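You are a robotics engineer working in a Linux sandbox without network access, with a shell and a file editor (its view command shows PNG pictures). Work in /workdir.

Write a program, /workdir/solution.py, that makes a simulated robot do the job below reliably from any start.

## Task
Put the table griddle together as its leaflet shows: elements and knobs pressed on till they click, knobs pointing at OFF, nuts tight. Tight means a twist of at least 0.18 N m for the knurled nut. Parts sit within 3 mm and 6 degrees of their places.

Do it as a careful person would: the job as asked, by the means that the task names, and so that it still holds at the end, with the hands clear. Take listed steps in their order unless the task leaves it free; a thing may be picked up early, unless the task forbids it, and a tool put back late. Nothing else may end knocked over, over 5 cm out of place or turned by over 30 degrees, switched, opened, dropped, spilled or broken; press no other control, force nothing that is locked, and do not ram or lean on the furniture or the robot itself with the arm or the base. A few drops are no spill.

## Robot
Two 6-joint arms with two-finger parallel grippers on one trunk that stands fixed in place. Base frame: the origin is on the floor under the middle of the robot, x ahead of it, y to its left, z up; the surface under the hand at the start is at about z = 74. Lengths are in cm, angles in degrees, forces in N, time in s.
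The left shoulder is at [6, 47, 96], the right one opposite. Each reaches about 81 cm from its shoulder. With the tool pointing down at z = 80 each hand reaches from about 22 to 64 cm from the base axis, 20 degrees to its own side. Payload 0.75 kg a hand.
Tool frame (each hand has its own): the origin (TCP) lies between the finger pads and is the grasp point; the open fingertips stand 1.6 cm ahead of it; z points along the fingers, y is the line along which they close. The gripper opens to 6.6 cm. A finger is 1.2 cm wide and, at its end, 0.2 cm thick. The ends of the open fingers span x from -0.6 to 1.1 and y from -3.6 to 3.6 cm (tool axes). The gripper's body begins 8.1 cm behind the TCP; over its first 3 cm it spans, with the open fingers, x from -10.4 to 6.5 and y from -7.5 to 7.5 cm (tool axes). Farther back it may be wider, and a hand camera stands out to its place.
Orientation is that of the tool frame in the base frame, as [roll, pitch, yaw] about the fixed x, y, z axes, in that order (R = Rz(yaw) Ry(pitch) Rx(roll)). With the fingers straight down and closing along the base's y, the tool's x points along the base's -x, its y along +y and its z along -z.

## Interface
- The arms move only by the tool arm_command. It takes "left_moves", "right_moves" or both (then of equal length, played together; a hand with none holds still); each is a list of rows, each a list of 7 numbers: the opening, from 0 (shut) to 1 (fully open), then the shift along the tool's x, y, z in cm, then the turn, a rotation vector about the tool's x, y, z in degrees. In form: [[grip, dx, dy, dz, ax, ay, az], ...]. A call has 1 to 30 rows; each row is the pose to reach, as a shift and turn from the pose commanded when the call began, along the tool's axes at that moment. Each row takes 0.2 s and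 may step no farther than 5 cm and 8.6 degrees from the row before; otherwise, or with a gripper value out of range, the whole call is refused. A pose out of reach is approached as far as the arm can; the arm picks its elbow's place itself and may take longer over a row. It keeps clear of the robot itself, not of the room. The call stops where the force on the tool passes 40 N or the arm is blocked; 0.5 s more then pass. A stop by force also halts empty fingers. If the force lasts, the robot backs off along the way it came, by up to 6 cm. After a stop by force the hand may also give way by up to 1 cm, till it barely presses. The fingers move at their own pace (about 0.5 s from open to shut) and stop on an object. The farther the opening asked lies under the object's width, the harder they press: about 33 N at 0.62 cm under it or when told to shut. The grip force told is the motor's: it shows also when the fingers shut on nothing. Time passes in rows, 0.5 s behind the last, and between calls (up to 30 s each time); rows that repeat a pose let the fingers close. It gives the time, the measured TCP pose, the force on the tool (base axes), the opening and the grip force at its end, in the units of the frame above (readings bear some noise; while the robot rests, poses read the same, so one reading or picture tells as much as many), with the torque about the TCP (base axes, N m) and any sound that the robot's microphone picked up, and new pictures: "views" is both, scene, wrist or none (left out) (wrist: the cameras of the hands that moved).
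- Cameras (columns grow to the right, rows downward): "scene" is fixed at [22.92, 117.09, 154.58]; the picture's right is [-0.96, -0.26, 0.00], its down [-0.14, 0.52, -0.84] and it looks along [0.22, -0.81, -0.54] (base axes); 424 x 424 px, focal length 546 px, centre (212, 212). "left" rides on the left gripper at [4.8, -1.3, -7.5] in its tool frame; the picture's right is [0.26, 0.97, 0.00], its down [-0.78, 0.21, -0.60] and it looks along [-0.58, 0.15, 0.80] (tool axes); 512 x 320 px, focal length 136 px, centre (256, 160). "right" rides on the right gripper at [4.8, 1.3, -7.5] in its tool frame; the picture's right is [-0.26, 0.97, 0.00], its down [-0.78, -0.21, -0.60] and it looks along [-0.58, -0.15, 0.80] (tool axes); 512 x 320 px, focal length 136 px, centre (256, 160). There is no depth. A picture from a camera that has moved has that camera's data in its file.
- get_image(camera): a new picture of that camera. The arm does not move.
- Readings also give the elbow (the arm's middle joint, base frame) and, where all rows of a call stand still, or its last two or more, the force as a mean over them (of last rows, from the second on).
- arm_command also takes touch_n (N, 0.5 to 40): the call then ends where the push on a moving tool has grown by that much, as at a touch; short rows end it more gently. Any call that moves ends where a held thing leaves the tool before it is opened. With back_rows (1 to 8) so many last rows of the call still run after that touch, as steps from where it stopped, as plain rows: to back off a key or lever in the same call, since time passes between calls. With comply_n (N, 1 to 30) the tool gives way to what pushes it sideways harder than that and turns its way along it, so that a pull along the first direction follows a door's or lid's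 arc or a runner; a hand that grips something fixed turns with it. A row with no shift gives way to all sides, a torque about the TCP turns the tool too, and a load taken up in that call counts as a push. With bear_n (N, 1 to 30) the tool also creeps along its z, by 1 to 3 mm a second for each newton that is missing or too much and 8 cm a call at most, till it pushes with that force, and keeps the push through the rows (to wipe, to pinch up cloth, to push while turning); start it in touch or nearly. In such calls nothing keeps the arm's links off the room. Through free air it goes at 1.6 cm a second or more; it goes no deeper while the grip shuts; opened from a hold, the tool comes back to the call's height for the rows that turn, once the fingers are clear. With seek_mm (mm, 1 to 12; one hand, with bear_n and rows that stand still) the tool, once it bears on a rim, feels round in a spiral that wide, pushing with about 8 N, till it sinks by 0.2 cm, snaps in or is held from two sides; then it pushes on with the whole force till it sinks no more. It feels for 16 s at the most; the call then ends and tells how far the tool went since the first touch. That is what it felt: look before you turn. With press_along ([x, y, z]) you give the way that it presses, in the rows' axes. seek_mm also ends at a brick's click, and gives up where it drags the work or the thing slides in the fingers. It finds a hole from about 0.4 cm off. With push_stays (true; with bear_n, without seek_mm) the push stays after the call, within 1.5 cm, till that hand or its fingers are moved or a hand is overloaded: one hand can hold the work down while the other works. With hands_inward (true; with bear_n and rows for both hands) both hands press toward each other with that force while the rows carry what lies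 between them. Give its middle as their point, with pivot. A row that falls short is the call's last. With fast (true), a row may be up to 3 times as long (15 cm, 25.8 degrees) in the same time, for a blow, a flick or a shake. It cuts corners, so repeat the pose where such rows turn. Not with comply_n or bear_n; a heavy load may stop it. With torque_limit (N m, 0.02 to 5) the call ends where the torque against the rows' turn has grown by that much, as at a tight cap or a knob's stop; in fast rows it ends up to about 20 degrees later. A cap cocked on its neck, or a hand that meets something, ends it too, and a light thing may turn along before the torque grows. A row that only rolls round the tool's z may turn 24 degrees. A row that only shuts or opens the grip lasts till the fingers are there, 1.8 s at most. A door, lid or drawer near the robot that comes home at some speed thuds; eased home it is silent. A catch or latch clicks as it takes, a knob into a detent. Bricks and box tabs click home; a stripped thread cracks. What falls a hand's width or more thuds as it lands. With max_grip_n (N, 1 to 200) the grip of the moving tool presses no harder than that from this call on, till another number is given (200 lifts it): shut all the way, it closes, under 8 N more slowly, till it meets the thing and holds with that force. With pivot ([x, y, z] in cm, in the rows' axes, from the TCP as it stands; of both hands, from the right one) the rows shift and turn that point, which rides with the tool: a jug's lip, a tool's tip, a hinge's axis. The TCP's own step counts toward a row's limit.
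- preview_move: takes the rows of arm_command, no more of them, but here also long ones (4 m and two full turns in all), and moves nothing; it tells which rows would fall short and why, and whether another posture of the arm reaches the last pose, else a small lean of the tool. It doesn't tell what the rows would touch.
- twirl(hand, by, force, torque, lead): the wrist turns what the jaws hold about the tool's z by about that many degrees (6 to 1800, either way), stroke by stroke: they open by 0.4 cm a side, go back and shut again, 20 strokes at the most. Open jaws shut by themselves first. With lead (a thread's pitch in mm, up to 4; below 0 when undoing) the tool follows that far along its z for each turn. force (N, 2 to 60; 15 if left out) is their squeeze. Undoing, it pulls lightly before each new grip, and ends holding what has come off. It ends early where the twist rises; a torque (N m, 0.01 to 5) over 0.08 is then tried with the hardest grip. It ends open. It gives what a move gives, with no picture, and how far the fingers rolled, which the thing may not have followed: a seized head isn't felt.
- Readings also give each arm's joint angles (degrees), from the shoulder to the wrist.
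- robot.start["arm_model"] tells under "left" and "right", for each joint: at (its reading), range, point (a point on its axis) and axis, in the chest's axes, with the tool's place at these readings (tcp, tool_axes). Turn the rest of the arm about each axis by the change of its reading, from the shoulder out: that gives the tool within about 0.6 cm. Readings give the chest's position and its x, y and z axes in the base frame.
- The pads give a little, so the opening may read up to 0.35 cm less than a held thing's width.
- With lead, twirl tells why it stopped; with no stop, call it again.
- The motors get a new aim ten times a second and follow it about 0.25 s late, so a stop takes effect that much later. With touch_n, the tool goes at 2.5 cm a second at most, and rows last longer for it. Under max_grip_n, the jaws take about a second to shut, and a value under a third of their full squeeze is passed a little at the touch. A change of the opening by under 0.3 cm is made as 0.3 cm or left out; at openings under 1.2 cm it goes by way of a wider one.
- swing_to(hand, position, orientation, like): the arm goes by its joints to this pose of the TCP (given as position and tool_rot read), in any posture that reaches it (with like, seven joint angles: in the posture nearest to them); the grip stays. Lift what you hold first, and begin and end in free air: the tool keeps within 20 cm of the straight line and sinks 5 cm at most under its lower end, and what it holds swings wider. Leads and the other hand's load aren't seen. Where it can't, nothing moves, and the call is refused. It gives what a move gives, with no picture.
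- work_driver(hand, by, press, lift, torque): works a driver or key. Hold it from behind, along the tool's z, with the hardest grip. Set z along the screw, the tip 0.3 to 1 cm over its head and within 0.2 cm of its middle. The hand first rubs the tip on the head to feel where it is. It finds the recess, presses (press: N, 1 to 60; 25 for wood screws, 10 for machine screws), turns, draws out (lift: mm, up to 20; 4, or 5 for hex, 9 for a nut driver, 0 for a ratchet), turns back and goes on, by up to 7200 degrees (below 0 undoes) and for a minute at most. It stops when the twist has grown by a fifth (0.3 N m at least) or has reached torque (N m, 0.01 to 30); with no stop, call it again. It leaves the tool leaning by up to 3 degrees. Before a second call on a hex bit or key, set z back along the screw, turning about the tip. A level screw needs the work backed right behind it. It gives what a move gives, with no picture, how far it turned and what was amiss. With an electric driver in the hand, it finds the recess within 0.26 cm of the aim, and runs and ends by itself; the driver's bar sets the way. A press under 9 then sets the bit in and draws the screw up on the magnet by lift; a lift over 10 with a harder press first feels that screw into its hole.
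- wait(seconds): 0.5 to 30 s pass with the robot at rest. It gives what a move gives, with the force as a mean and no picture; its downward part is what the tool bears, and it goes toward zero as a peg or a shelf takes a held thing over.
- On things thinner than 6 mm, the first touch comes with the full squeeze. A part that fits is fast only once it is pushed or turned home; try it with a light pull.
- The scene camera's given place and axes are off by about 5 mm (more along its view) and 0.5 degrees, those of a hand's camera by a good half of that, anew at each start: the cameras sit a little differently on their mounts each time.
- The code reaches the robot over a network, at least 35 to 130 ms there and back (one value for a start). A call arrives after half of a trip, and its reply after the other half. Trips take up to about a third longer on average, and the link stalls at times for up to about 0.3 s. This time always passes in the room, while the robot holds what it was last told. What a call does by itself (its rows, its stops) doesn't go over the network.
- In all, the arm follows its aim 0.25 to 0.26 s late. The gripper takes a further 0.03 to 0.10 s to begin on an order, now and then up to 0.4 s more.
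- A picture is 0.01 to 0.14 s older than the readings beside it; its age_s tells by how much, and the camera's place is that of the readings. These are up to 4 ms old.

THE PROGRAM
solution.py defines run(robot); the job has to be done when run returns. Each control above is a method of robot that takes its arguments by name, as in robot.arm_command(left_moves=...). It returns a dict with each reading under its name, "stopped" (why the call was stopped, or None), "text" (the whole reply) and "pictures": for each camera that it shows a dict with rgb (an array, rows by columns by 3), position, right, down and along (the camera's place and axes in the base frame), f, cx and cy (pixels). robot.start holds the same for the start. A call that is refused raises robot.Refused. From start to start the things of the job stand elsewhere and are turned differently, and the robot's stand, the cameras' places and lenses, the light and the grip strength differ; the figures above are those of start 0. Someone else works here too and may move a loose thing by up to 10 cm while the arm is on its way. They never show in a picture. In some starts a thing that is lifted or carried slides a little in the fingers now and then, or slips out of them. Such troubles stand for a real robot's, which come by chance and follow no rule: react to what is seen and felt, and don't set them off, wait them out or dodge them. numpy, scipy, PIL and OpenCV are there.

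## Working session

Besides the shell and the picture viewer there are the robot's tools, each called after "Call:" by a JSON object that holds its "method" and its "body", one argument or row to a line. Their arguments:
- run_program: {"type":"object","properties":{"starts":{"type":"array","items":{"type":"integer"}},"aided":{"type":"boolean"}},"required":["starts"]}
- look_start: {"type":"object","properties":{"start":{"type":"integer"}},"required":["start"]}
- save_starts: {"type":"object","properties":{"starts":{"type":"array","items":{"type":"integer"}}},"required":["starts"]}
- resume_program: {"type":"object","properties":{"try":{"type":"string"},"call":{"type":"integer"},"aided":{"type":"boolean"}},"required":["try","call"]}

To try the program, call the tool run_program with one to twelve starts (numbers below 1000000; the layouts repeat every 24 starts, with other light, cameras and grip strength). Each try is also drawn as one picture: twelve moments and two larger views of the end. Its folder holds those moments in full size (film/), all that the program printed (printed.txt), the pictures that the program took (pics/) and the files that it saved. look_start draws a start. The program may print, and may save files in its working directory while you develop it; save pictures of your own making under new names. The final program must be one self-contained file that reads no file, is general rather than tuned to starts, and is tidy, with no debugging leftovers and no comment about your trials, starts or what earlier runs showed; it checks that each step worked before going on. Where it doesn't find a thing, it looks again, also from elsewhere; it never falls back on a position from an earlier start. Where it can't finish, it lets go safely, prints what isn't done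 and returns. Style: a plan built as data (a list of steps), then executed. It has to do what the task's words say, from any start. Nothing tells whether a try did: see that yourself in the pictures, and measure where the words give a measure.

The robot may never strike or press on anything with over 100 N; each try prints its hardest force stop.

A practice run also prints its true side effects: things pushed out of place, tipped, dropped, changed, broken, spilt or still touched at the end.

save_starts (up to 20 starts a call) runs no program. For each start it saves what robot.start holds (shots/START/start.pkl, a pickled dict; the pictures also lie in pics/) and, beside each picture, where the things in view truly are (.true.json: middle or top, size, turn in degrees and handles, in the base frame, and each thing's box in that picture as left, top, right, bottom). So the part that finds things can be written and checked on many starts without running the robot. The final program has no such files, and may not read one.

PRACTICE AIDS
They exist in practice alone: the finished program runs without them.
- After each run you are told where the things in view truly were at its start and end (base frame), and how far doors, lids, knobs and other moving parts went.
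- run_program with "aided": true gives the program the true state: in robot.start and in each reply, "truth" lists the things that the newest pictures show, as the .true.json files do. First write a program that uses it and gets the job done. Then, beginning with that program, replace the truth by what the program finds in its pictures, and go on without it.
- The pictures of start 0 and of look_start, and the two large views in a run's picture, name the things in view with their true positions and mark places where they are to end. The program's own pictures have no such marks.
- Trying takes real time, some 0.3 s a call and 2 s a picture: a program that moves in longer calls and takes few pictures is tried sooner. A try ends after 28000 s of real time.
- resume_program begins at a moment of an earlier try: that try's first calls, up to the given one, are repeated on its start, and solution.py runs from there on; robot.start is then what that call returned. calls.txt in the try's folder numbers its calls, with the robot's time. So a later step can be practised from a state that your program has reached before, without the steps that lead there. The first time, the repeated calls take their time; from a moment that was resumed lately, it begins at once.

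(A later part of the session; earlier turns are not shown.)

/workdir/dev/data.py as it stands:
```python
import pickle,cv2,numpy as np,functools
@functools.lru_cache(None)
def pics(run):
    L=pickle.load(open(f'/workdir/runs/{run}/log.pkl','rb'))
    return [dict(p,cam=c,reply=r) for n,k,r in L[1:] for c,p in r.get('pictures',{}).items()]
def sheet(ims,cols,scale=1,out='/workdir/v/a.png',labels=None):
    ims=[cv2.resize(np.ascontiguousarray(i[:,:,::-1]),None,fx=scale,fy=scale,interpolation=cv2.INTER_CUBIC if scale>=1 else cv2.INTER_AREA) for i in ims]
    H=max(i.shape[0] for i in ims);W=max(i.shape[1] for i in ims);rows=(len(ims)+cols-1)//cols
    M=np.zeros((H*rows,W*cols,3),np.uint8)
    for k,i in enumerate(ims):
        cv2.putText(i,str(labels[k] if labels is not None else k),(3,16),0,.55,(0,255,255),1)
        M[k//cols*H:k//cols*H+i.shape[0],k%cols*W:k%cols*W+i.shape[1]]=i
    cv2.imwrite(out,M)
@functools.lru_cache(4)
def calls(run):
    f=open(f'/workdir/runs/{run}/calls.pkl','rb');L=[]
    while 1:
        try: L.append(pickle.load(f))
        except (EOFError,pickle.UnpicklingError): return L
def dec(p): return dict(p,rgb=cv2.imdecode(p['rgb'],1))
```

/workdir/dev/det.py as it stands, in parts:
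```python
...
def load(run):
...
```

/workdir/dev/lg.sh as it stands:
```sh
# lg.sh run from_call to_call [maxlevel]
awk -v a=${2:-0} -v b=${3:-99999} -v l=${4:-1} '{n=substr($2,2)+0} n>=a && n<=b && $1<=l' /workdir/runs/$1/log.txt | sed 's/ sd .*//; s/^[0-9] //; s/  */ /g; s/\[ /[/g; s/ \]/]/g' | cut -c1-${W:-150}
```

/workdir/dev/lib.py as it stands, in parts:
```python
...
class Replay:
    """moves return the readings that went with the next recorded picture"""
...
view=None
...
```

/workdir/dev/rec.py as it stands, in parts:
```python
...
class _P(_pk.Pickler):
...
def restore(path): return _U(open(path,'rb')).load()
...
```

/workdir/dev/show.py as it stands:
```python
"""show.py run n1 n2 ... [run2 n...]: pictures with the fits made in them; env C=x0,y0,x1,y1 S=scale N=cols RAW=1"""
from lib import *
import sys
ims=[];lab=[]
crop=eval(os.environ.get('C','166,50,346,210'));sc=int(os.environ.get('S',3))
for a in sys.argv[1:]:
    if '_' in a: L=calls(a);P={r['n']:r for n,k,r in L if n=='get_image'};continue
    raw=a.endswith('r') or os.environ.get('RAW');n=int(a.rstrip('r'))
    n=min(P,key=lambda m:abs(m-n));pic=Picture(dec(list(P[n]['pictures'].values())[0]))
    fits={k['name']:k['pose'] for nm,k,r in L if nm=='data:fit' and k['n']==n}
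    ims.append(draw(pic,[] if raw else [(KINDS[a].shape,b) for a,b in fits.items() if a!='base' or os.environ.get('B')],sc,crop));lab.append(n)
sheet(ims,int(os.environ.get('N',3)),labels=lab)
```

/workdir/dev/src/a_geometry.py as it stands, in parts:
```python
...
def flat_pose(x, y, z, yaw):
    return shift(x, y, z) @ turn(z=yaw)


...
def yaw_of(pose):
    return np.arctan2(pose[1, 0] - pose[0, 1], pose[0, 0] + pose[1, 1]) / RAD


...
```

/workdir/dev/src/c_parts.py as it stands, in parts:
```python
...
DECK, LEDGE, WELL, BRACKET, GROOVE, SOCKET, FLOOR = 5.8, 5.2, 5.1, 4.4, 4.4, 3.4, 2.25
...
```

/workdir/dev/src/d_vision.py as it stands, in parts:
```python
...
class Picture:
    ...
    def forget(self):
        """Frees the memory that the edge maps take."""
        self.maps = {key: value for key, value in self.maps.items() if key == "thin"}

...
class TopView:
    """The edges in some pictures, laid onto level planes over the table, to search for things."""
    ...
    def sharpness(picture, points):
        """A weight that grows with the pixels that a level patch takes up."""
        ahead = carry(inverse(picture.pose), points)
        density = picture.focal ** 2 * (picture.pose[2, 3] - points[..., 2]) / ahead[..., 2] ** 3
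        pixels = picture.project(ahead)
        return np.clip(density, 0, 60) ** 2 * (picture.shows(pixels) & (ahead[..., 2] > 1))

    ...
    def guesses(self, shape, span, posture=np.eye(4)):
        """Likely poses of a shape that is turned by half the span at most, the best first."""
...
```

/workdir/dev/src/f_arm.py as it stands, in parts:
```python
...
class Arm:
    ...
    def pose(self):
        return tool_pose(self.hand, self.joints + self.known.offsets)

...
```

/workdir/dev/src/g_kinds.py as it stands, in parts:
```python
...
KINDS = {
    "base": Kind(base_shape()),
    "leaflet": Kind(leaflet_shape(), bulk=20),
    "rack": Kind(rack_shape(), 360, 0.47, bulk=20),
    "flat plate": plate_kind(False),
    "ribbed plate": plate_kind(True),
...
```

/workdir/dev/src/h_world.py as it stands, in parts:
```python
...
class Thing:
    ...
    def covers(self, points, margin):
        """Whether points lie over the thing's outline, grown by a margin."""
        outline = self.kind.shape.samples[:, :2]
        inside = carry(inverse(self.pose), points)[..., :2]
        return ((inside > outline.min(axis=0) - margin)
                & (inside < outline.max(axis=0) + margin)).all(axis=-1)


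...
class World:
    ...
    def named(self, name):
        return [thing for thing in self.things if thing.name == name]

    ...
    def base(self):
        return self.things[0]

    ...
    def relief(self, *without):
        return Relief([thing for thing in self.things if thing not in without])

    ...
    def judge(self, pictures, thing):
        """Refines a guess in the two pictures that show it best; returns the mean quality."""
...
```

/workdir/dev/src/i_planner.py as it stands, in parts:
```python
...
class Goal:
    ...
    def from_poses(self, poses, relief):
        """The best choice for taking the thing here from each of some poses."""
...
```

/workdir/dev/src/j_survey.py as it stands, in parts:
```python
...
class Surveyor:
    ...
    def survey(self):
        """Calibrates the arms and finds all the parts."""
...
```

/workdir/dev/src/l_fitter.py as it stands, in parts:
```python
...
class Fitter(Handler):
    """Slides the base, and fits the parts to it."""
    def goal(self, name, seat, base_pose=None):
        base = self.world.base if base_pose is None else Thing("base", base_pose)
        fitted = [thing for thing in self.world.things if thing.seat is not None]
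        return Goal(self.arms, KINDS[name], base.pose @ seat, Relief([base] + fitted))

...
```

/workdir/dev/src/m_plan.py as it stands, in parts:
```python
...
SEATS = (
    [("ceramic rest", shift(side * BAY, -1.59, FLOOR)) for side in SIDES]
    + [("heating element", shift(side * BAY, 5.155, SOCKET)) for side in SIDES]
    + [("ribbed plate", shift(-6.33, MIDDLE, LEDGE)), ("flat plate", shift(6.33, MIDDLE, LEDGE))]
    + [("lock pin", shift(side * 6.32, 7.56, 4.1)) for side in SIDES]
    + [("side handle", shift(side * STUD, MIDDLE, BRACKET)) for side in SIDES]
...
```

```bash
cd /workdir/dev && W=170 sh lg.sh 026_start44 0 99999 0 | tail -32; echo; W=170 sh lg.sh 026_start47 0 99999 1 | tail -14
```

```text
[269 467s] CHECK heating element seated 0.79 astray 0.8 share 0.75 [0. 0.05 -0.03] [-0.08 -0.17 -0.1] True
[269 467s] == step 5 cpu 36.91
[269 467s] pick heating element right [42.45 -31.66 73.97] lean 0.0 skew 0 [21.35 30.58 108.7 3.99 41.64 20.1]
[290 500s] CHECK heating element seated 0.8 astray 0.8 share 0.84 [0.02 0.02 -0.02] [0.07 -0.29 0.08] True
[290 500s] == step 6 cpu 38.43
[290 500s] == step 7 cpu 41.95
[290 500s] pick ribbed plate left [39.02 21.79 74.04] lean 6.0 skew 0 [-40.82 25.15 118.56 -6.45 33.84 57.36]
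[309 537s] CHECK ribbed plate seated 0.68 astray 0.67 share 0.3 [-0.11 -0.03 0.09] [-0.38 -0.69 -0.25] True
[309 537s] == step 8 cpu 43.54
[309 537s] pick flat plate left [55.38 22.41 74.02] lean 36.0 skew 0 [-16.61 41.83 94.06 -49.73 46.75 110.99]
[333 583s] CHECK flat plate seated 0.56 astray 0.64 share 0.32 [-0.19 -0.48 0.43] [2.42 2.33 2.99] False
[335 585s] CHECK flat plate seated 0.67 astray 0.8 share 0.2 [-0.16 -0.38 0.52] [0.53 2.39 0.07] False
[337 589s] CHECK flat plate seated 0.63 astray 0.71 share 0.34 [-0.13 -0.08 0.51] [-0.7 1.51 -0.53] False
[339 595s] CHECK flat plate seated 0.75 astray 0.79 share 0.24 [-0.16 -0.04 0.38] [-0.79 1.07 -0.12] False
[339 595s] TROUBLE the flat plate does not sit right
[344 606s] pick flat plate right [41.42 -13.73 79.57] lean 0.0 skew 0 [46.41 28.58 96.77 5.88 53.46 -44.12]
[362 630s] CHECK flat plate seated 0.73 astray 0.77 share 0.25 [0.06 -0.34 0.13] [1.94 -0.34 -0.35] False
[364 633s] CHECK flat plate seated 0.85 astray 0.88 share 0.36 [0.05 -0.01 0.16] [-0.2 -0.27 -0.13] True
[364 633s] == step 9 cpu 47.0
[364 633s] pick lock pin right [31.26 -32.12 74.06] lean 12.0 skew 0 [37.12 15.78 133.54 -18.35 33.78 109.17]
[385 670s] CHECK lock pin seated 0.49 astray 0.62 share 0.71 [0.06 0.37 -0.31] [4.58 -3.04 -4.79] False
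[387 671s] CHECK lock pin seated 0.57 astray 0.67 share 0.74 [-0.04 -0.04 0.22] [1.6 0.38 0.56] True
[387 671s] == step 10 cpu 48.47
[387 671s] pick lock pin left [32.51 9.61 74.05] lean 48.0 skew 0 [-37.81 34.74 115.9 -85.1 42.48 138.42]
[408 713s] CHECK lock pin seated 0.81 astray 0.82 share 0.65 [-0.04 0.08 0.08] [1.09 -0.34 0.27] True
[408 713s] == step 11 cpu 50.45
[408 713s] pick side handle left [41.27 33.66 73.99] lean 0.0 skew 0 [-21.35 27.97 113.55 2.16 39.58 10.53]
[427 744s] CHECK side handle seated 0.72 astray 0.67 share 0.74 [0.09 0.03 0.18] [0.36 -0.97 -0.01] True
[427 744s] == step 12 cpu 51.76
[427 744s] pick side handle left [75.9 29. 73.95] lean 42.0 skew 0 [-17.07 61.97 55.03 18.56 23.29 -22.43]
[437 763s] set down side handle [41.92 -16.92 80.8] 21.38
[446 780s] STOPPED no grip takes the side handle to its place

[402 721s] pick side handle left [32.94 39.97 73.98] lean 6.0 skew 0 [-13.49 19.68 131.03 -1.3 37.81 -6.77]
[409 734s] gripped 3.3 of 3.4 [-0.09 0.1 -0.16 -0.04 -0.1 0.13]
[416 748s] peck 0 offset [0. 0.] at [-0.08 0.04 1.58 0.13 0.09 0.13] sunk 0.92 of 0.45
[416 748s] sink 0 [-0.08 0.04 1.58 0.13 0.09 0.13] drop 0.83 [1.1 -0.5 1.2]
[417 749s] sink 2 [-0.06 0.11 0.6 0.5 0.34 -0.12] drop 0.83 [1.7 -0.1 2.5]
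[422 755s] CHECK side handle seated 0.68 astray 0.66 share 0.74 [0.08 0.08 0.35] [1.49 -0.76 -0.16] False
[422 755s] == step 12 cpu 58.39
[422 755s] choose 0.03 [(inf, None), (8.1, 'left')]
[422 755s] pick side handle left [64.6 37.29 74.01] lean 30.0 skew 0 [-14.82 48.87 76.98 32.48 35.89 -59.5]
[428 766s] gripped 3.3 of 3.4 [0.1 -0.06 -0.06 0.13 0.14 0.28]
[430 768s] set down side handle [39.64 -11.72 80.86] -163.13
[434 780s] landed [-0.29 0.17 -0.67]
[439 785s] choose 0.03 [(inf, None), (inf, None)]
[439 785s] STOPPED no grip takes the side handle to its place
```

```bash
cd /workdir/dev && cat > t1.py <<'EOF'
from lib import *
for run,xy,yaw in (('026_start44',(41.5,-16.6),-158),('026_start47',(39.1,-11.4),-163)):
    f=restore(f'/workdir/runs/{run}/state_12.pkl')[0]
    w=f.world
    th=[t for t in w.named('side handle') if t.seat is None][0]
    name,seat=[s for s in SEATS if s[0]=='side handle'][1]
    g=f.goal(name,seat)
    print(run,'base',w.base.pose[:3,3],yaw_of(w.base.pose),{a.hand:(len(v[0]),v[1][:3]) for a,v in g.options.items()})
    for z in (80.85,80.7,80.5,80.3):
        th.pose=flat_pose(*xy,z,yaw)
        c=g.from_poses([th.pose],w.relief(th))[0];print(z,c.cost)
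print(DECK,LEDGE)
EOF
timeout 100 python t1.py; W=200 sh lg.sh 026_start47 428 440 3;  W=200 sh lg.sh 026_start44 436 450 3
```

```text
026_start44 base [39.42 -7.85 74.59] -90.45029412327503 {'right': (40, array([0.03, 0.03, 0.08]))}
80.85 0.1365851124628956
80.7 0.1366610314107333
80.5 0.13676649514293812
80.3 0.13687703589549274
026_start47 base [37.03 -3.3  74.57] -79.97223599001619 {'right': (40, array([0.03, 0.03, 0.1 ]))}
80.85 0.2088879578590349
80.7 0.3590612764530654
80.5 0.5592980863384558
80.3 inf
5.8 5.2
[428 766s] gripped 3.3 of 3.4 [0.1 -0.06 -0.06 0.13 0.14 0.28]
[430 768s] measure side handle q 0.86 share 0.76 surprise 1.0 [0. 0.08 0.01 0.14 -0.3 -0.28]
[430 768s] set down side handle [39.64 -11.72 80.86] -163.13
[433 776s] measure side handle q 0.79 share 0.76 surprise 0.99 [0.01 0.09 0. 0.3 -0.16 -0.3]
[434 780s] approach [0.29 -0.17 0.67 -0.47 -0.3 0.17] lag [0.01 0.32 1.1 0.22 -0.12 -0.03] F [-3.5 6.3 1.8]
[434 780s] landed [-0.29 0.17 -0.67]
[439 785s] measure side handle q 0.7 share 0.46 surprise 5.63 [0.05 -0.36 -1.32 0.13 -0.04 0.2]
[439 785s] choose 0.03 [(inf, None), (inf, None)]
[439 785s] STOPPED no grip takes the side handle to its place
[437 763s] measure side handle q 0.82 share 0.68 surprise 0.87 [0.03 -0.07 0.03 -0.13 0.03 0.36]
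[437 763s] set down side handle [41.92 -16.92 80.8] 21.38
[440 771s] measure side handle q 0.8 share 0.7 surprise 0.99 [0.03 -0.09 0.03 -0.31 -0.19 0.28]
[441 775s] approach [0.25 -0.04 0.67 -0.19 -0.43 0.13] lag [0.06 0.52 0.45 -0.1 0.28 0.16] F [-1.4 1.5 0.7]
[441 775s] landed [-0.25 0.04 -0.67]
[446 780s] measure side handle q 0.82 share 0.84 surprise 4.69 [0.17 0.34 -1.08 -0.06 0.29 0.67]
[446 780s] choose 0.03 [(inf, None), (inf, None)]
[446 780s] STOPPED no grip takes the side handle to its place
```

```bash
cd /workdir/dev && W=200 sh lg.sh 026_start44 318 334 1; echo; W=260 sh lg.sh 026_start45 0 999 2 | grep -i "knob\|corner"; echo; W=220 sh lg.sh 026_start46 0 9999 1 | awk '/step 13/{p=1} p' | head -50
```

```text
[322 561s] peck 0 offset [0. 0.] at [-0. -0.16 0.45 -0.54 0.66 0.51] sunk 0.15 of 0.33
[323 564s] peck 1 offset [-0.05 0.05] at [-0.04 -0.01 0.47 -0.34 0.58 0.57] sunk 0.13 of 0.33
[324 568s] peck 2 offset [0.01 -0.1] at [-0.16 -0.17 0.45 -0.24 0.5 0.52] sunk 0.15 of 0.33
[325 571s] peck 3 offset [0.08 0.1] at [0.07 0.04 0.23 -0.25 0.06 0.24] sunk 0.37 of 0.33
[325 571s] sink 0 [0.07 0.04 0.23 -0.25 0.06 0.24] drop 0 [-0.4 1.7 4.4]
[326 572s] sink 2 [0.11 -0.05 0.22 -0.45 0.06 0.24] drop 0 [-1.8 3.6 6.9]
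[328 577s] sink 3.5 [-0.01 0.06 0.16 -0.04 0.56 0.27] drop 0 [2.2 -3.2 9.8]
[333 583s] CHECK flat plate seated 0.56 astray 0.64 share 0.32 [-0.19 -0.48 0.43] [2.42 2.33 2.99] False

[74 98s] corner [27.6 44.4] 0.0 leaflet [41.6 -46.4] -3.0
[74 98s] candidates knob [(0.83, 33.4, 2.8), (0.77, 35.7, 12.7), (0.27, 76.9, -24.6), (0.34, 75.5, 19.9)]
[78 116s] close look knob 0.0 [75.48 19.9]
[115 160s] candidates knob [(0.27, 72.4, 20.9), (0.25, 78.0, 20.7)]
[153 211s] candidates knob [(0.27, 72.4, 20.9), (0.32, 75.4, 20.8)]
[158 225s] close look knob 0.0 [75.37 20.75]
[158 225s] STOPPED not found: knob

[440 781s] == step 13 cpu 55.27
[440 781s] choose 0.0 [(inf, None), (0.0, 'left')]
[440 781s] pick knurled nut left [54.47 39.38 73.95] lean 0.0 skew 0 [-9.84 43.45 82.99 3.56 52.39 -7.7]
[447 795s] gripped 2.42 of 2.54 [-0.06 0.01 -0. 0.03 -0.04 0.11]
[454 809s] peck 0 offset [0. 0.] at [0.04 0.01 0.57 0.08 0.07 -0.01] sunk 0.53 of 0.33
[466 836s] spin [0.09 -0.12 -0.23] 2.44 0.42
[470 846s] spin [-0.1 -0.02 -0.25] 2.46 0.56
[474 856s] spin [-0.12 -0.02 -0.29] 2.46 0.76
[484 882s] spin [-0.08 -0.06 -0.24] 2.46 0.6
[488 892s] spin [-0.06 -0.07 -0.28] 2.44 0.65
[492 902s] spin [-0.14 -0.02 -0.29] 2.46 0.45
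[501 925s] spin [-0.07 -0.08 -0.3] 2.46 0.59
[510 947s] SAID arm_command stopped in row 15 (left hand): the held thing left the tool; the commanded pose is now the measured one []
[510 947s] TROUBLE the arm stopped (stopped in row 15 (left hand): the held thing left the tool; the commanded pose is now the measured one)
[518 960s] choose 0.01 [(0.0, 'left')]
[518 960s] pick knurled nut left [34.8 10.1 80.14] lean 0.0 skew 0 [-53.43 32.25 90.32 4.84 54.94 -16.38]
[524 970s] gripped 2.46 of 2.54 [0.08 -0.01 0.06 -0.04 0.15 -0.06]
[526 972s] SLID False 0.73 0.82 0.71 [0. -0.01 -0. 1.46 0.27 0.03]
[527 974s] SAID arm_command stopped in row 6 (left hand): the held thing left the tool; the commanded pose is now the measured one []
[527 974s] TROUBLE the arm stopped (stopped in row 6 (left hand): the held thing left the tool; the commanded pose is now the measured one)
[536 985s] choose 0.02 [(0.1, 'left')]
[536 985s] pick knurled nut left [33.39 10.31 80.42] lean 0.0 skew 0 [-54.78 31.09 91.8 5.16 55.92 -39.79]
[542 995s] gripped 2.42 of 2.54 [-0.07 0.02 0.03 0. 0.05 0.05]
[544 997s] SLID False 0.76 0.87 0.81 [-0.05 -0. 0.08 1.7 -0.98 0.04]
[545 999s] SAID arm_command stopped in row 5 (left hand): the held thing left the tool; the commanded pose is now the measured one []
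[545 999s] TROUBLE the arm stopped (stopped in row 5 (left hand): the held thing left the tool; the commanded pose is now the measured one)
[554 1010s] choose 0.03 [(0.0, 'left')]
[554 1010s] pick knurled nut left [32.31 10.32 80.29] lean 0.0 skew 0 [-55.74 29.44 95.11 4.8 52.92 -13.56]
[560 1021s] gripped 2.42 of 2.54 [-0.05 -0.01 -0.01 0.1 -0.04 0.04]
[563 1025s] SAID arm_command stopped in row 5 (left hand): the held thing left the tool; the commanded pose is now the measured one []
[563 1025s] TROUBLE the arm stopped (stopped in row 5 (left hand): the held thing left the tool; the commanded pose is now the measured one)
[572 1036s] choose 0.05 [(0.0, 'left')]
[572 1036s] pick knurled nut left [31.56 10.37 80.35] lean 0.0 skew 0 [-56.49 29.15 95.46 4.75 53.74 -3.22]
[579 1050s] gripped 2.49 of 2.54 [-0.08 -0.01 0.03 0.07 -0.28 -0.23]
[580 1052s] SAID arm_command stopped in row 7 (left hand): the held thing left the tool; the commanded pose is now the measured one []
[580 1052s] TROUBLE the arm stopped (stopped in row 7 (left hand): the held thing left the tool; the commanded pose is now the measured one)
[589 1063s] choose 0.05 [(0.1, 'left')]
[589 1063s] pick knurled nut left [31.47 10.32 80.24] lean 0.0 skew 0 [-57.66 27.81 98.27 7.52 49.79 13.15]
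[595 1074s] gripped 2.44 of 2.54 [-0.16 0.03 -0.14 -0.22 -0.38 -0.15]
[601 1082s] SLID True 0.72 0.82 1.79 [-0.32 0.04 0.43 -0.8 -8.07 -0.15]
[602 1085s] peck 0 offset [0. 0.] at [-0. 1.23 0.11 1.99 0.96 1.31] sunk 0.99 of 0.33
[603 1089s] peck 1 offset [-0.04 0.04] at [0.25 1.21 0.11 2.39 1.34 1.34] sunk 0.99 of 0.33
[604 1092s] peck 2 offset [0.01 -0.08] at [0.25 1.21 0.13 3.03 1.73 1.87] sunk 0.97 of 0.33
[605 1096s] peck 3 offset [0.06 0.07] at [0.74 0.86 0.2 2.68 1.18 1.93] sunk 0.9 of 0.33
[606 1099s] peck 4 offset [-0.11 -0.02] at [0.71 0.85 0.22 3.11 1.19 2.51] sunk 0.88 of 0.33
[609 1104s] SAID arm_command stopped in row 4 (left hand): the held thing left the tool; the commanded pose is now the measured one []
[609 1104s] TROUBLE the arm stopped (stopped in row 4 (left hand): the held thing left the tool; the commanded pose is now the measured one)
[622 1124s] FOUND knurled nut [33.92 10.14 80.07] 0.04
[622 1124s] choose 0.07 [(inf, None), (0.1, 'left')]
[622 1124s] pick knurled nut left [33.92 10.14 80.07] lean 0.0 skew 0 [-53.72 32.19 90.58 3.55 56.07 -51.57]
```

```bash
cd /workdir/runs/026_start45 && ls . film pics | head -50; cat printed.txt | head
```

```text
.:
calls.pkl
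calls.txt
film
film.png
log.txt
pics
printed.txt
solution.py

film:
00_0s.png
01_14s.png
02_27s.png
03_46s.png
04_65s.png
05_77s.png
06_97s.png
07_120s.png
08_144s.png
09_171s.png
10_193s.png
11_229s.png

pics:
000_left.json
000_left.png
000_right.json
000_right.png
000_scene.json
000_scene.png
002_left.json
002_left.png
004_left.json
004_left.png
007_left.json
007_left.png
009_right.json
009_right.png
011_right.json
011_right.png
014_right.json
014_right.png
015_scene.json
015_scene.png
019_left.json
019_left.png
023_right.json
023_right.png
025_right.json
Stopped, because not found: knob. Not done: find the parts; draw the base within reach; fit a ceramic rest; fit a ceramic rest; fit a heating element; fit a heating element; draw the base within reach; fit a ribbed plate; fit a flat plate; fit a lock pin; fit a lock pin; fit a side handle; fit a side handle; fit a knurled nut; fit a knurled nut; fit a short guard; fit a short guard; fit a long guard; fit a grease cup; fit a knob; fit a knob; fit a knob; push the base back; put the pin block back
```

```bash
cd /workdir/dev && cat > t2.py <<'EOF'
from lib import *
L=calls('026_start46')
for n,k,r in L:
    if 454<=r.get('n',0)<=511 and n not in('get_image',) and not n.startswith('data'):
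        m=k.get('left_moves')
        print(r['n'],n,len(m) if m else '', np.round(m[-1],2) if m else '', r.get('left_position'), r.get('left_joint angles')[-1], r.get('left_grip_width'), r.get('left_gripper_force'), r.get('left_contact_force'),r.get('left_moment')[2])
EOF
timeout 100 python t2.py | cut -c1-170
```

```text
454 arm_command 14 [ 0.   -0.16 -0.06  1.38  0.05  0.63  0.06] [35.63, 9.97, 82.49] -5.3 2.42 33.3 [-2.4, 3.2, 10.0] 0.05
455 arm_command 2 [ 0.   -0.17  0.21 -1.14 -0.23 -1.02 -0.19] [35.63, 9.98, 82.49] -5.3 2.42 33.0 [0.3, 1.1, -2.1] -0.03
456 arm_command 2 [0.61 0.   0.   0.   0.   0.   0.  ] [35.6, 10.01, 82.5] -5.3 4.03 0.0 [-1.1, 1.2, -0.3] 0.01
457 arm_command 2 [ 0.61  0.05 -0.01 -0.01  0.    0.1   0.  ] [35.6, 10.01, 82.51] -5.3 4.03 0.1 [-0.6, 1.0, -1.4] 0.0
458 arm_command 2 [0.61 0.   0.   0.   0.   0.   0.  ] [35.6, 10.01, 82.52] -5.3 4.03 0.0 [-0.3, 1.8, -0.1] 0.0
459 arm_command 6 [ 0.61  0.    0.2  -3.16 -0.17 -0.73 -0.23] [35.48, 10.22, 84.8] -5.4 4.03 0.2 [1.0, -0.2, -3.2] 0.0
460 arm_command 2 [ 0.61  0.08 -0.17  1.81  0.04  1.    0.12] [35.64, 9.9, 84.64] -5.1 4.03 0.0 [-0.3, 0.0, 1.6] 0.01
461 arm_command 15 [ 0.61  0.08 -0.15  2.64  0.34  0.28  0.17] [35.46, 10.0, 81.75] -5.3 4.03 0.0 [-2.8, 2.6, 0.3] 0.01
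462 arm_command 15 [ 0.61 -0.08 -0.07 -0.12 -0.02 -0.07  0.12] [35.58, 9.83, 82.12] -5.3 4.03 0.1 [1.4, -1.1, 1.8] 0.01
463 arm_command 15 [ 0.61  0.06  0.02  0.13  0.01  0.08 -0.  ] [35.49, 9.83, 82.09] -5.2 4.03 0.0 [0.2, 0.0, 1.1] -0.01
464 arm_command 14 [   0.61    0.      0.      0.      0.     -0.   -160.39] [35.41, 9.88, 81.69] 154.6 4.03 0.0 [1.9, -2.1, 1.5] 0.02
465 arm_command 2 [0.33 0.   0.   0.   0.   0.   0.  ] [35.59, 10.0, 81.68] 154.7 2.51 15.7 [0.5, 0.4, 1.3] -0.04
466 arm_command 18 [  0.33   0.     0.     0.    -0.    -0.   -50.  ] [35.67, 9.84, 81.69] -154.7 2.44 14.3 [1.3, -1.9, 0.2] 0.03
467 arm_command 2 [0.61 0.   0.   0.   0.   0.   0.  ] [35.52, 9.87, 81.64] -154.8 4.05 0.0 [1.8, -2.1, 0.0] 0.01
468 arm_command 14 [ 0.61  0.    0.    0.    0.    0.   50.  ] [35.39, 10.03, 81.67] 154.8 4.05 0.2 [-1.4, 1.1, -0.1] 0.05
469 arm_command 2 [0.33 0.   0.   0.   0.   0.   0.  ] [35.55, 10.14, 81.65] 155.0 2.49 16.0 [0.1, 1.5, 1.2] 0.02
470 arm_command 18 [  0.33   0.     0.     0.    -0.    -0.   -50.  ] [35.49, 9.94, 81.66] -154.5 2.46 15.3 [-0.8, 1.9, 0.9] 0.05
471 arm_command 2 [0.61 0.   0.   0.   0.   0.   0.  ] [35.47, 9.94, 81.65] -155.3 3.96 0.2 [-0.8, 1.7, 0.1] 0.03
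472 arm_command 14 [ 0.61  0.    0.    0.    0.    0.   50.  ] [35.44, 9.9, 81.62] 154.6 3.96 0.1 [-0.9, 1.3, -0.3] 0.0
473 arm_command 2 [0.33 0.   0.   0.   0.   0.   0.  ] [35.53, 10.09, 81.63] 154.8 2.46 15.5 [-0.2, 0.7, 3.4] 0.03
474 arm_command 18 [  0.33   0.     0.     0.    -0.    -0.   -50.  ] [35.47, 9.93, 81.63] -154.3 2.46 15.0 [-0.7, 0.3, 2.0] 0.03
475 arm_command 2 [0.61 0.   0.   0.   0.   0.   0.  ] [35.43, 9.94, 81.63] -155.0 3.96 0.0 [-1.7, 2.9, 1.2] 0.01
476 arm_command 2 [ 0.61  0.09  0.13 -0.42 -0.21  0.37 -0.  ] [35.4, 9.97, 81.64] -155.0 3.96 0.1 [2.9, -3.4, 0.2] 0.01
477 arm_command 2 [0.6 0.  0.  0.  0.  0.  0. ] [35.42, 9.92, 81.62] -155.0 3.96 0.1 [2.9, -4.1, 0.8] 0.0
478 arm_command 6 [ 0.6   0.06 -0.23 -4.11 -0.21  0.75 -0.45] [35.29, 10.19, 84.68] -155.0 3.96 0.1 [0.8, 0.8, -3.2] -0.03
479 arm_command 23 [   0.6    -0.06   -0.14    1.97    1.4     0.45 -149.6 ] [35.51, 10.0, 84.19] -5.4 3.96 0.1 [-0.1, 0.9, 1.1] -0.03
480 arm_command 15 [ 0.6  -0.02 -0.33  2.59  0.26  0.17  0.5 ] [35.35, 9.99, 81.78] -5.5 3.96 0.1 [-2.1, 2.4, 1.4] -0.02
481 arm_command 15 [ 0.6  -0.1   0.09 -0.09 -0.02 -0.09 -0.07] [35.47, 9.95, 81.92] -5.4 3.96 0.1 [-0.6, 0.4, 1.8] 0.04
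482 arm_command 14 [   0.6     0.      0.      0.     -0.     -0.   -160.39] [35.44, 9.94, 81.69] 154.4 3.96 0.1 [-0.2, 0.3, 1.0] 0.01
483 arm_command 2 [0.33 0.   0.   0.   0.   0.   0.  ] [35.55, 9.98, 81.68] 154.8 2.49 15.6 [0.6, -0.6, 4.8] 0.01
484 arm_command 18 [  0.33   0.     0.     0.    -0.     0.   -50.  ] [35.51, 9.9, 81.67] -154.4 2.46 14.9 [0.6, -1.1, 2.7] 0.06
485 arm_command 2 [0.61 0.   0.   0.   0.   0.   0.  ] [35.56, 9.86, 81.67] -154.7 3.96 0.0 [0.7, -2.5, 1.0] 0.03
486 arm_command 14 [ 0.61  0.    0.    0.    0.   -0.   50.  ] [35.36, 9.84, 81.65] 154.5 3.96 0.1 [-1.1, 0.9, 0.4] 0.04
487 arm_command 2 [0.33 0.   0.   0.   0.   0.   0.  ] [35.55, 9.93, 81.65] 154.9 2.49 16.8 [1.0, -0.5, 3.5] 0.01
488 arm_command 18 [  0.33   0.     0.     0.    -0.     0.   -50.  ] [35.53, 9.88, 81.64] -154.4 2.44 14.8 [-0.4, 1.1, -0.3] 0.05
489 arm_command 2 [0.61 0.   0.   0.   0.   0.   0.  ] [35.49, 9.93, 81.63] -155.2 3.96 0.1 [-2.0, 1.3, 0.4] -0.01
490 arm_command 14 [ 0.61  0.    0.    0.    0.   -0.   50.  ] [35.39, 9.89, 81.63] 154.6 3.96 0.1 [-1.7, 3.1, 0.0] 0.02
491 arm_command 2 [0.33 0.   0.   0.   0.   0.   0.  ] [35.54, 10.01, 81.65] 154.7 2.51 15.7 [-0.2, 1.4, 1.1] -0.02
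492 arm_command 18 [  0.33   0.     0.     0.    -0.     0.   -50.  ] [35.45, 9.94, 81.62] -154.6 2.46 14.9 [-1.1, 0.6, 0.3] 0.02
493 arm_command 2 [0.61 0.   0.   0.   0.   0.   0.  ] [35.45, 9.94, 81.61] -155.0 3.96 0.0 [0.2, -0.5, 0.6] 0.03
494 arm_command 2 [ 0.61  0.05  0.11 -0.37 -0.22  0.25  0.  ] [35.39, 10.02, 81.64] -155.0 3.96 0.1 [0.1, 1.2, 0.1] 0.01
495 arm_command 2 [0.6 0.  0.  0.  0.  0.  0. ] [35.43, 9.93, 81.62] -155.0 3.96 0.0 [1.7, -2.9, -0.2] -0.05
496 arm_command 6 [ 0.6   0.01 -0.25 -4.1  -0.14  0.59 -0.45] [35.34, 10.15, 84.83] -155.0 3.96 0.1 [-0.6, -0.6, -2.7] 0.02
497 arm_command 23 [   0.6    -0.1    -0.14    2.03    1.12    0.56 -149.53] [35.59, 10.01, 84.27] -5.2 3.96 0.0 [0.0, -0.8, 1.5] 0.03
498 arm_command 15 [ 0.6  -0.16 -0.32  2.48  0.3  -0.08  0.34] [35.59, 9.71, 81.9] -5.2 3.96 0.1 [1.4, -0.1, 2.7] 0.03
499 arm_command 14 [   0.6     0.      0.      0.      0.      0.   -160.28] [35.45, 9.85, 81.59] 154.5 3.96 0.1 [1.5, -2.4, 1.4] -0.03
500 arm_command 2 [0.33 0.   0.   0.   0.   0.   0.  ] [35.53, 9.89, 81.6] 154.7 2.51 16.3 [0.1, 0.1, 1.5] -0.04
501 arm_command 18 [  0.33   0.     0.     0.     0.    -0.   -50.  ] [35.51, 9.88, 81.62] -154.4 2.46 14.4 [1.1, 0.5, 1.9] 0.05
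502 arm_command 2 [0.61 0.   0.   0.   0.   0.   0.  ] [35.49, 9.87, 81.61] -155.0 3.96 0.0 [-1.1, 0.8, 0.6] -0.02
503 arm_command 2 [ 0.61  0.15  0.09 -0.42 -0.37  0.53 -0.1 ] [35.46, 9.9, 81.6] -155.0 3.96 0.1 [1.5, -1.4, 0.3] -0.01
504 arm_command 2 [0.6 0.  0.  0.  0.  0.  0. ] [35.48, 9.85, 81.6] -155.0 3.96 0.0 [1.7, -2.3, -0.5] -0.03
505 arm_command 6 [ 0.6   0.06 -0.22 -4.09 -0.2   0.73 -0.41] [35.34, 10.11, 84.82] -155.0 3.96 0.0 [0.7, -0.6, -3.2] -0.01
506 arm_command 23 [   0.6     0.11   -0.08    1.7     1.05    0.57 -149.6 ] [35.66, 9.81, 84.46] -5.1 3.96 0.1 [-1.8, 2.3, 0.6] -0.02
507 arm_command 15 [ 0.6   0.25 -0.37  2.81  0.35  0.61  0.42] [35.5, 9.79, 81.89] -5.3 3.96 0.0 [0.0, -0.5, 0.8] 0.04
508 arm_command 14 [   0.6     0.      0.      0.      0.      0.   -160.31] [35.45, 9.92, 81.66] 154.6 3.96 0.0 [-1.5, 1.7, 0.2] 0.03
509 arm_command 2 [0.33 0.   0.   0.   0.   0.   0.  ] [35.5, 9.97, 81.65] 154.9 2.51 15.9 [-3.2, 2.8, 0.5] -0.03
510 arm_command 18 [  0.33   0.     0.     0.     0.    -0.   -50.  ] [36.6, 10.92, 81.58] -97.1 2.05 0.6 [0.8, 0.4, -0.7] -0.02
511 arm_command 2 [0.33 0.   0.   0.   0.   0.   0.  ] [36.61, 10.92, 81.59] -97.1 2.05 0.9 [-0.6, 1.2, -1.2] 0.01
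```

View /workdir/runs/026_start45/film.png

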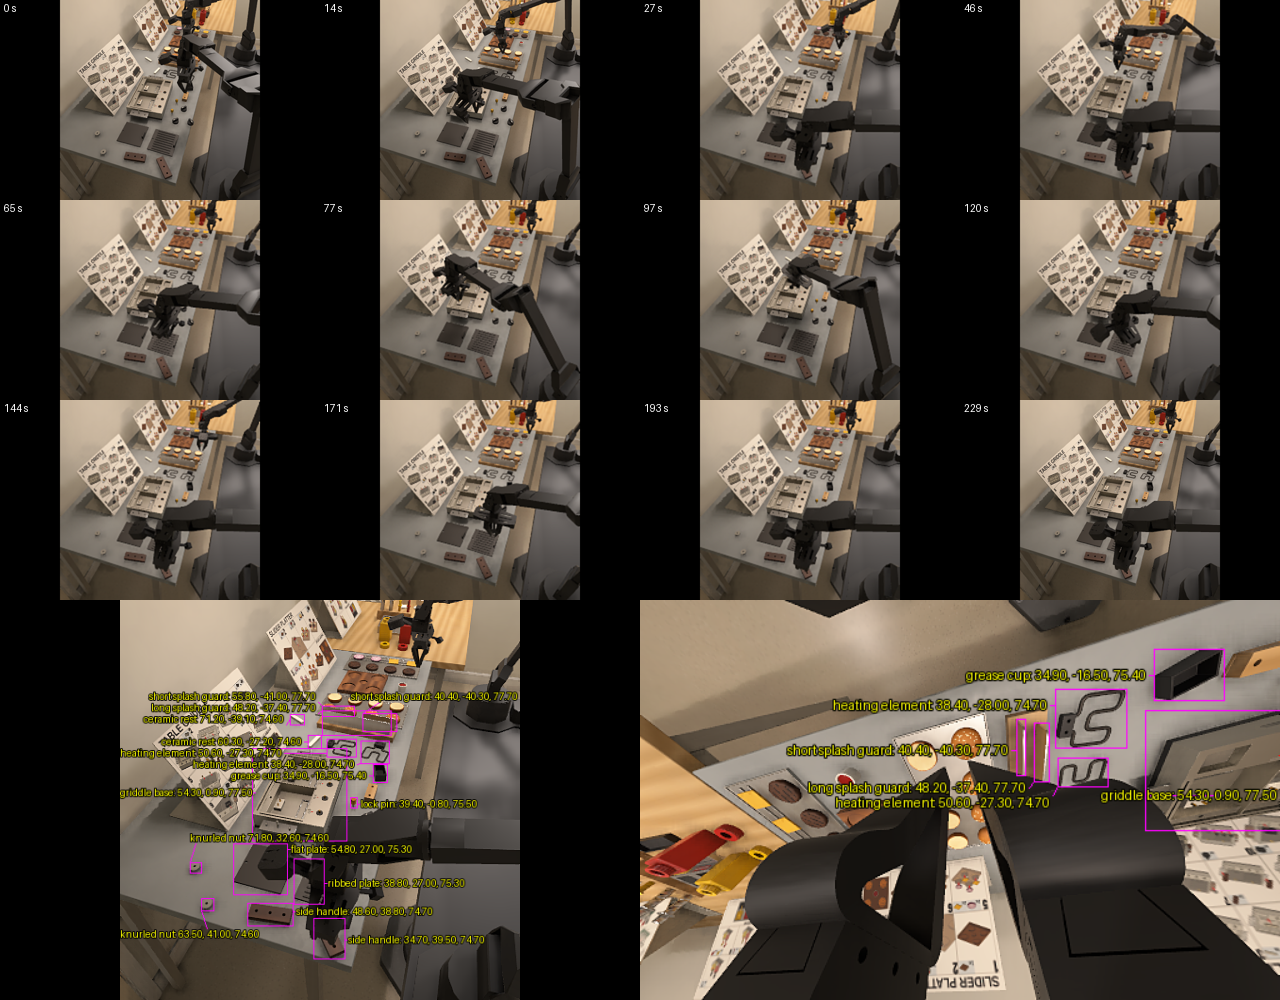

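```bash
cd /workdir/runs && for r in 025_start26 025_start40 025_start42 024_*; do echo $r; grep -h "spin\|twirl" $r/log.txt | grep -v SAID | awk '{printf "%s ", ($4=="spin"? $NF : "TW:" $(NF>14?9:NF-1))} END{print ""}'; done; grep -h "twirl" 025_start26/log.txt | cut -c1-250 | head -5
cd ../dev; cat > t3.py <<'EOF'
from lib import *
LOGLEVEL=2
r=Replay('026_start45')
f=Fitter(r)
class Stop(Exception): pass
P=[]
def fs(self,pictures):
    P.extend(pictures); old(self,pictures)
old=Surveyor.find_surroundings; Surveyor.find_surroundings=fs
oldf=Surveyor.find
def find(self,view,name,count,*a):
    if name=='knob':
        _P(open('/tmp/k45.pkl','wb')).dump((self.world,[ (p.forget(),p)[1] for p in view.pictures])); raise Stop
    return oldf(self,view,name,count,*a)
Surveyor.find=find
try: f.survey()
except Stop: pass
for t in f.world.things: print(t.name,t.pose[:2,3])
EOF
timeout 300 python t3.py | cut -c1-200 | tail -14
```

```text
025_start26
TW:] TW:1.89] TW:-142.06] 
025_start40
TW:-136.86] TW:-44.95] TW:-135.98] TW:-143.82] TW:-153.58] TW:2.27] TW:-1.58] TW:-151.56] 
025_start42

024_start10

1 [495 937s] SAID twirl  ['fingers rolled: 654.0', 'strokes: 5']
1 [495 937s] twirl [  -0.57    0.14   -0.29   -2.29    3.63 -157.8 ] 6.57
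1 [502 1002s] SAID twirl  ['fingers rolled: 720.0', 'strokes: 6']
1 [502 1002s] twirl [ 0.28 -0.26  0.05  0.21  0.4   1.89] 3.84
1 [503 1085s] SAID twirl  ['fingers rolled: 720.0', 'strokes: 6']
mount [(0.79, array([ 5.1 , -1.32, -7.78])), (0.77, array([ 5.1 , -1.32, -7.77])), (0.79, array([ 5.1 , -1.32, -7.76]))]
mount [(0.76, array([ 4.68,  1.25, -7.04])), (0.77, array([ 4.68,  1.25, -7.05])), (0.76, array([ 4.68,  1.25, -7.04]))]
base 0.4 [78.44  1.55 75.03] 146.63
base 0.77 [54.8  -0.02 74.57] -87.1
calibrate 14 [7, 7] 1.28 [ 0.34  0.01  0.3  -0.84  1.8  -0.2 ] [-1.12  0.14 -0.49  2.63  3.32 -2.22] [53.48  0.81] -86.72
calibrate 14 [7, 7] 1.24 [ 0.33 -0.01  0.33 -0.86  1.81 -0.2 ] [-1.11  0.13 -0.48  2.65  3.36 -2.22] [53.45  0.81] -86.72
corner [27.6 44.4] 0.0 leaflet [ 41.6 -46.4] -3.0Traceback (most recent call last):
  File "/workdir/dev/t3.py", line 16, in <module>
    try: f.survey()
         ~~~~~~~~^^
  File "/workdir/dev/src/j_survey.py", line 202, in survey
    self.find(view, name, count - len(world.named(name)))
    ~~~~~~~~~^^^^^^^^^^^^^^^^^^^^^^^^^^^^^^^^^^^^^^^^^^^^
  File "/workdir/dev/t3.py", line 13, in find
    _P(open('/tmp/k45.pkl','wb')).dump((self.world,[ (p.forget(),p)[1] for p in view.pictures])); raise Stop
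    ^^
NameError: name '_P' is not defined. Did you mean: 'UP'?
```

```bash
cd /workdir/dev; sed -n '/^class TopView/,$p' src/d_vision.py
```

```text
class TopView:
    """The edges in some pictures, laid onto level planes over the table, to search for things."""

    def __init__(self, pictures, cell=0.4, low=(14, -66), high=(100, 66)):
        self.pictures, self.cell, self.low = pictures, cell, np.array(low, float)
        axes = [np.arange(a, b, cell) for a, b in zip(low, high)]
        self.grid = np.stack(np.meshgrid(*axes, [TABLE], indexing="ij"), axis=-1)[:, :, 0]
        self.layers = {}

    @staticmethod
    def sharpness(picture, points):
        """A weight that grows with the pixels that a level patch takes up."""
        ahead = carry(inverse(picture.pose), points)
        density = picture.focal ** 2 * (picture.pose[2, 3] - points[..., 2]) / ahead[..., 2] ** 3
        pixels = picture.project(ahead)
        return np.clip(density, 0, 60) ** 2 * (picture.shows(pixels) & (ahead[..., 2] > 1))

    def layer(self, height):
        """Edge strength by the way along the edge, first bright side left, then either side."""
        if height not in self.layers:
            size = self.grid.shape[:2]
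            stack = np.zeros((DIRECTIONS * 3 // 2, *size), np.float32)
            total = sum(self.sharpness(p, self.grid[::2, ::2] + height * UP) for p in self.pictures)
            total = cv2.resize(total.astype(np.float32), size[::-1]) + 1
            for picture in self.pictures:
                rows, cols, strength, angle = picture.thin_edges()
                pixels = np.c_[cols, rows] + 0.5
                rays = picture.rays([pixels, pixels + np.c_[-np.sin(angle), np.cos(angle)]])
                rays = rays @ picture.pose[:3, :3].T
                drop = TABLE + height - picture.pose[2, 3]
                points, ends = picture.pose[:3, 3] + rays * drop / np.minimum(rays[..., 2:], -0.01)
                cells = np.round((points[:, :2] - self.low) / self.cell).astype(int)
                keep = ((cells >= 0) & (cells < size)).all(axis=1)
                along = (ends - points)[keep]
                amount = (strength[keep] * self.sharpness(picture, points[keep])
                          * np.linalg.norm(along, axis=1) * 2.5 / self.cell)
                angle = np.arctan2(along[:, 1], along[:, 0])
                nearest = np.round(angle / (2 * np.pi) * DIRECTIONS).astype(int)
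                for way in (nearest - 1, nearest, nearest + 1):
                    match = np.cos(angle - way * 2 * np.pi / DIRECTIONS) ** 8
                    np.add.at(stack, (way % DIRECTIONS, *cells[keep].T), amount * match)
            for way in range(DIRECTIONS):
                stack[way] = np.minimum(cv2.GaussianBlur(stack[way], (5, 5), 1.0) / total, 0.9)
            half = DIRECTIONS // 2
            stack[DIRECTIONS:] = np.maximum(stack[:half], stack[half:DIRECTIONS])
            for plane in stack:
                plane -= np.minimum(0.8 * cv2.blur(plane, (11, 11)), plane)
            self.layers[height] = (stack * 255).astype(np.uint8)
        return self.layers[height]

    def scores(self, shape, posture, most=70):
        """How well a shape, turned and raised by the posture, matches at each cell."""
        eye = carry(inverse(posture), 1e3 * UP)
        points, tangents, tones, weights = shape.seen_from(eye)
        points, tangents = carry(posture, points), tangents @ posture[:3, :3].T
        weights = np.cumsum(weights * (np.abs(tangents[:, 2]) < 0.5))
        size, total = self.grid.shape[:2], np.zeros(self.grid.shape[:2], np.uint16)
        for k in np.searchsorted(weights, (np.arange(most) + 0.5) / most * weights[-1]):
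            angle = np.arctan2(tangents[k, 1], tangents[k, 0]) + np.pi * (tones[k] < 0)
            way = round(angle / (2 * np.pi) * DIRECTIONS) % DIRECTIONS
            way = DIRECTIONS + way % (DIRECTIONS // 2) if tones[k] == EITHER else way
            steps = np.round(points[k, :2] / self.cell).astype(int)
            source, target = (tuple(slice(max(s, 0), max(n + min(s, 0), 0))
                                    for s, n in zip(sign * steps, size)) for sign in (1, -1))
            total[target] += self.layer(round(points[k, 2] / 0.65) * 0.65)[way][source]
        return total / (255 * most)

    def guesses(self, shape, span, posture=np.eye(4)):
        """Likely poses of a shape that is turned by half the span at most, the best first."""
        radius = np.linalg.norm(carry(posture, shape.samples[:, :3])[:, :2], axis=1).max()
        turns = int(span * RAD * radius / (1.8 * self.cell)) + 1
        yaws = (np.arange(turns) - turns // 2) * span / turns
        scores = np.array([self.scores(shape, turn(z=yaw) @ posture) for yaw in yaws], np.float32)
        best, choice = scores.max(axis=0), scores.argmax(axis=0)
        peaks = np.argwhere((best == cv2.dilate(best, np.ones((7, 7)))) & (best > 0.08))
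        for cell in sorted(map(tuple, peaks), key=lambda cell: -best[cell]):
            yield flat_pose(*self.grid[cell], yaws[choice[cell]]) @ posture, best[cell]
```

```bash
cd /workdir/dev; cat > t3.py <<'EOF'
from lib import *
import lib
r=Replay('026_start45')
f=Fitter(r)
class Stop(Exception): pass
oldf=Surveyor.find
def find(self,view,name,count,*a):
    if name=='knob':
        for t in self.world.things: print(t.name,t.pose[:2,3],round(yaw_of(t.pose)))
        for i,(p,s) in enumerate(itertools.islice(view.guesses(KINDS['knob'].shape,360),400)):
            if 27<p[0,3]<46 and -5<p[1,3]<20 and i<300: 
                th=Thing('knob',p); print(i,p[:2,3],s,[t.name for t in self.world.things if t.covers(p[:3,3],.5)],round(self.world.judge(view.pictures,th),2),th.pose[:2,3])
        pt=np.array([37,8,75.])
        ps=sorted(view.pictures,key=lambda p:-TopView.sharpness(p,pt[None])[0])[:2]
        cv2.imwrite('/workdir/v/a.png',np.hstack([p.rgb for p in ps]).astype(np.uint8)[...,::-1]);print([p.n for p in ps])
        raise Stop
    return oldf(self,view,name,count,*a)
Surveyor.find=find
try: f.survey()
except Stop: pass
EOF
timeout 300 python t3.py | cut -c1-200 | tail -n +8
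```

```text
base [53.45  0.81] -87
leaflet [69.2 -2. ] -3
rack [ 47.11 -38.97] -3
flat plate [37.9  27.03] -91
flat plate [53.93 27.08] -89
heating element [ 37.   -31.77] 173
heating element [ 53.52 -27.57] -92
side handle [47.77 38.84] -82
side handle [33.84 39.47] 41
grease cup [ 33.99 -16.48] -71
pin block [34.7  -6.68] 0
ceramic rest [ 59.4  -27.19] 78
ceramic rest [ 70.35 -39.28] -31
0 [33.2  2.8] 0.46067226 [] 0.83 [33.37  2.8 ]
1 [35.6 12.8] 0.45943978 [] 0.77 [35.67 12.74]
2 [28.  11.2] 0.44840336 [] 0.66 [27.86 11.46]
61 [34.8 -4. ] 0.17932773 ['pin block'] 0.31 [34.26 -3.74]
112 [44.4 14.4] 0.14717087 ['base'] 0.19 [44.31 14.  ]
150 [37.6 -0.8] 0.13512605 [] 0.0 [37.6 -0.8]
151 [39.6  8.4] 0.13445379 [] 0.0 [39.6  8.4]
171 [38.  8.] 0.12935574 [] 0.0 [38.  8.]
286 [43.2 -1.2] 0.103193276 ['base'] 0.0 [43.2 -1.2]
296 [43.6 -4.4] 0.101568624 ['base'] 0.0 [43.6 -4.4]
297 [43.6 -4. ] 0.101568624 ['base'] 0.0 [43.6 -4. ]
[43, 50]
```

View /workdir/v/a.png

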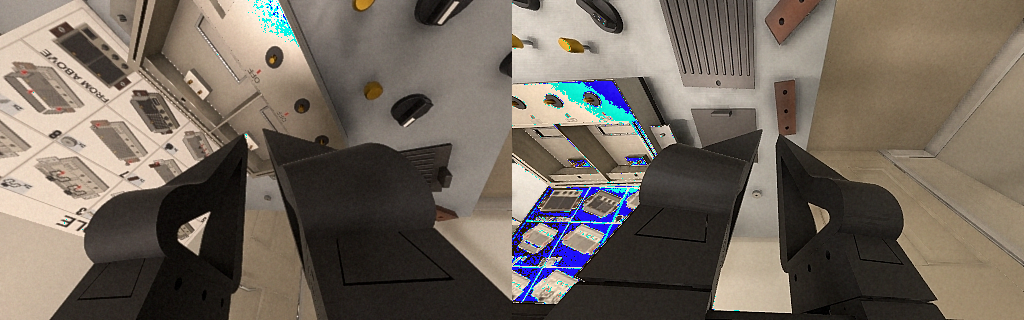

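```bash
cd /workdir/dev; ls ../shots | tr '\n' ' '; python - <<'EOF'
import json,glob
for f in glob.glob('/workdir/shots/21/pics/*.true.json'):
    d=json.load(open(f))
    L=d if isinstance(d,list) else d.get('things',d)
    print(f,[ (t['name'],t.get('middle')) for t in L if 'knob' in t['name'] or 'block' in t['name'] or 'base' in t['name']] if isinstance(L,list) else str(d)[:400])
EOF
S=2 N=2 python show.py 026_start45 43r 50r; grep -n "def table_shape" -A12 src/c_parts.py
```

```text
0 1 10 11 12 13 14 15 16 17 18 19 2 20 21 22 23 3 4 5 6 7 8 9 /workdir/shots/21/pics/000_scene.true.json [('griddle base', None)]
/workdir/shots/21/pics/000_right.true.json [('griddle base', None)]
/workdir/shots/21/pics/000_left.true.json [('griddle base', None)]
154:def table_shape():
155-    """The table's front edge and left end, from the corner where they meet."""
156-    shape = Shape(step=1.0)
157-    shape.line((0, 0, 0), (0, -80, 0))
158-    shape.line((50, 0, 0), (0, 0, 0))
159-    return shape
```

```bash
cd /workdir; python -c "
import cv2,numpy as np
a=cv2.imread('runs/026_start45/pics/000_scene.png');b=cv2.imread('runs/026_start45/film/11_229s.png');print(a.shape,b.shape)
cv2.imwrite('v/b.png',np.hstack([cv2.resize(x[150:380,150:350],None,fx=3,fy=3,interpolation=cv2.INTER_CUBIC) for x in (a,b)]))"
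```

```text
(424, 424, 3) (400, 640, 3)
```

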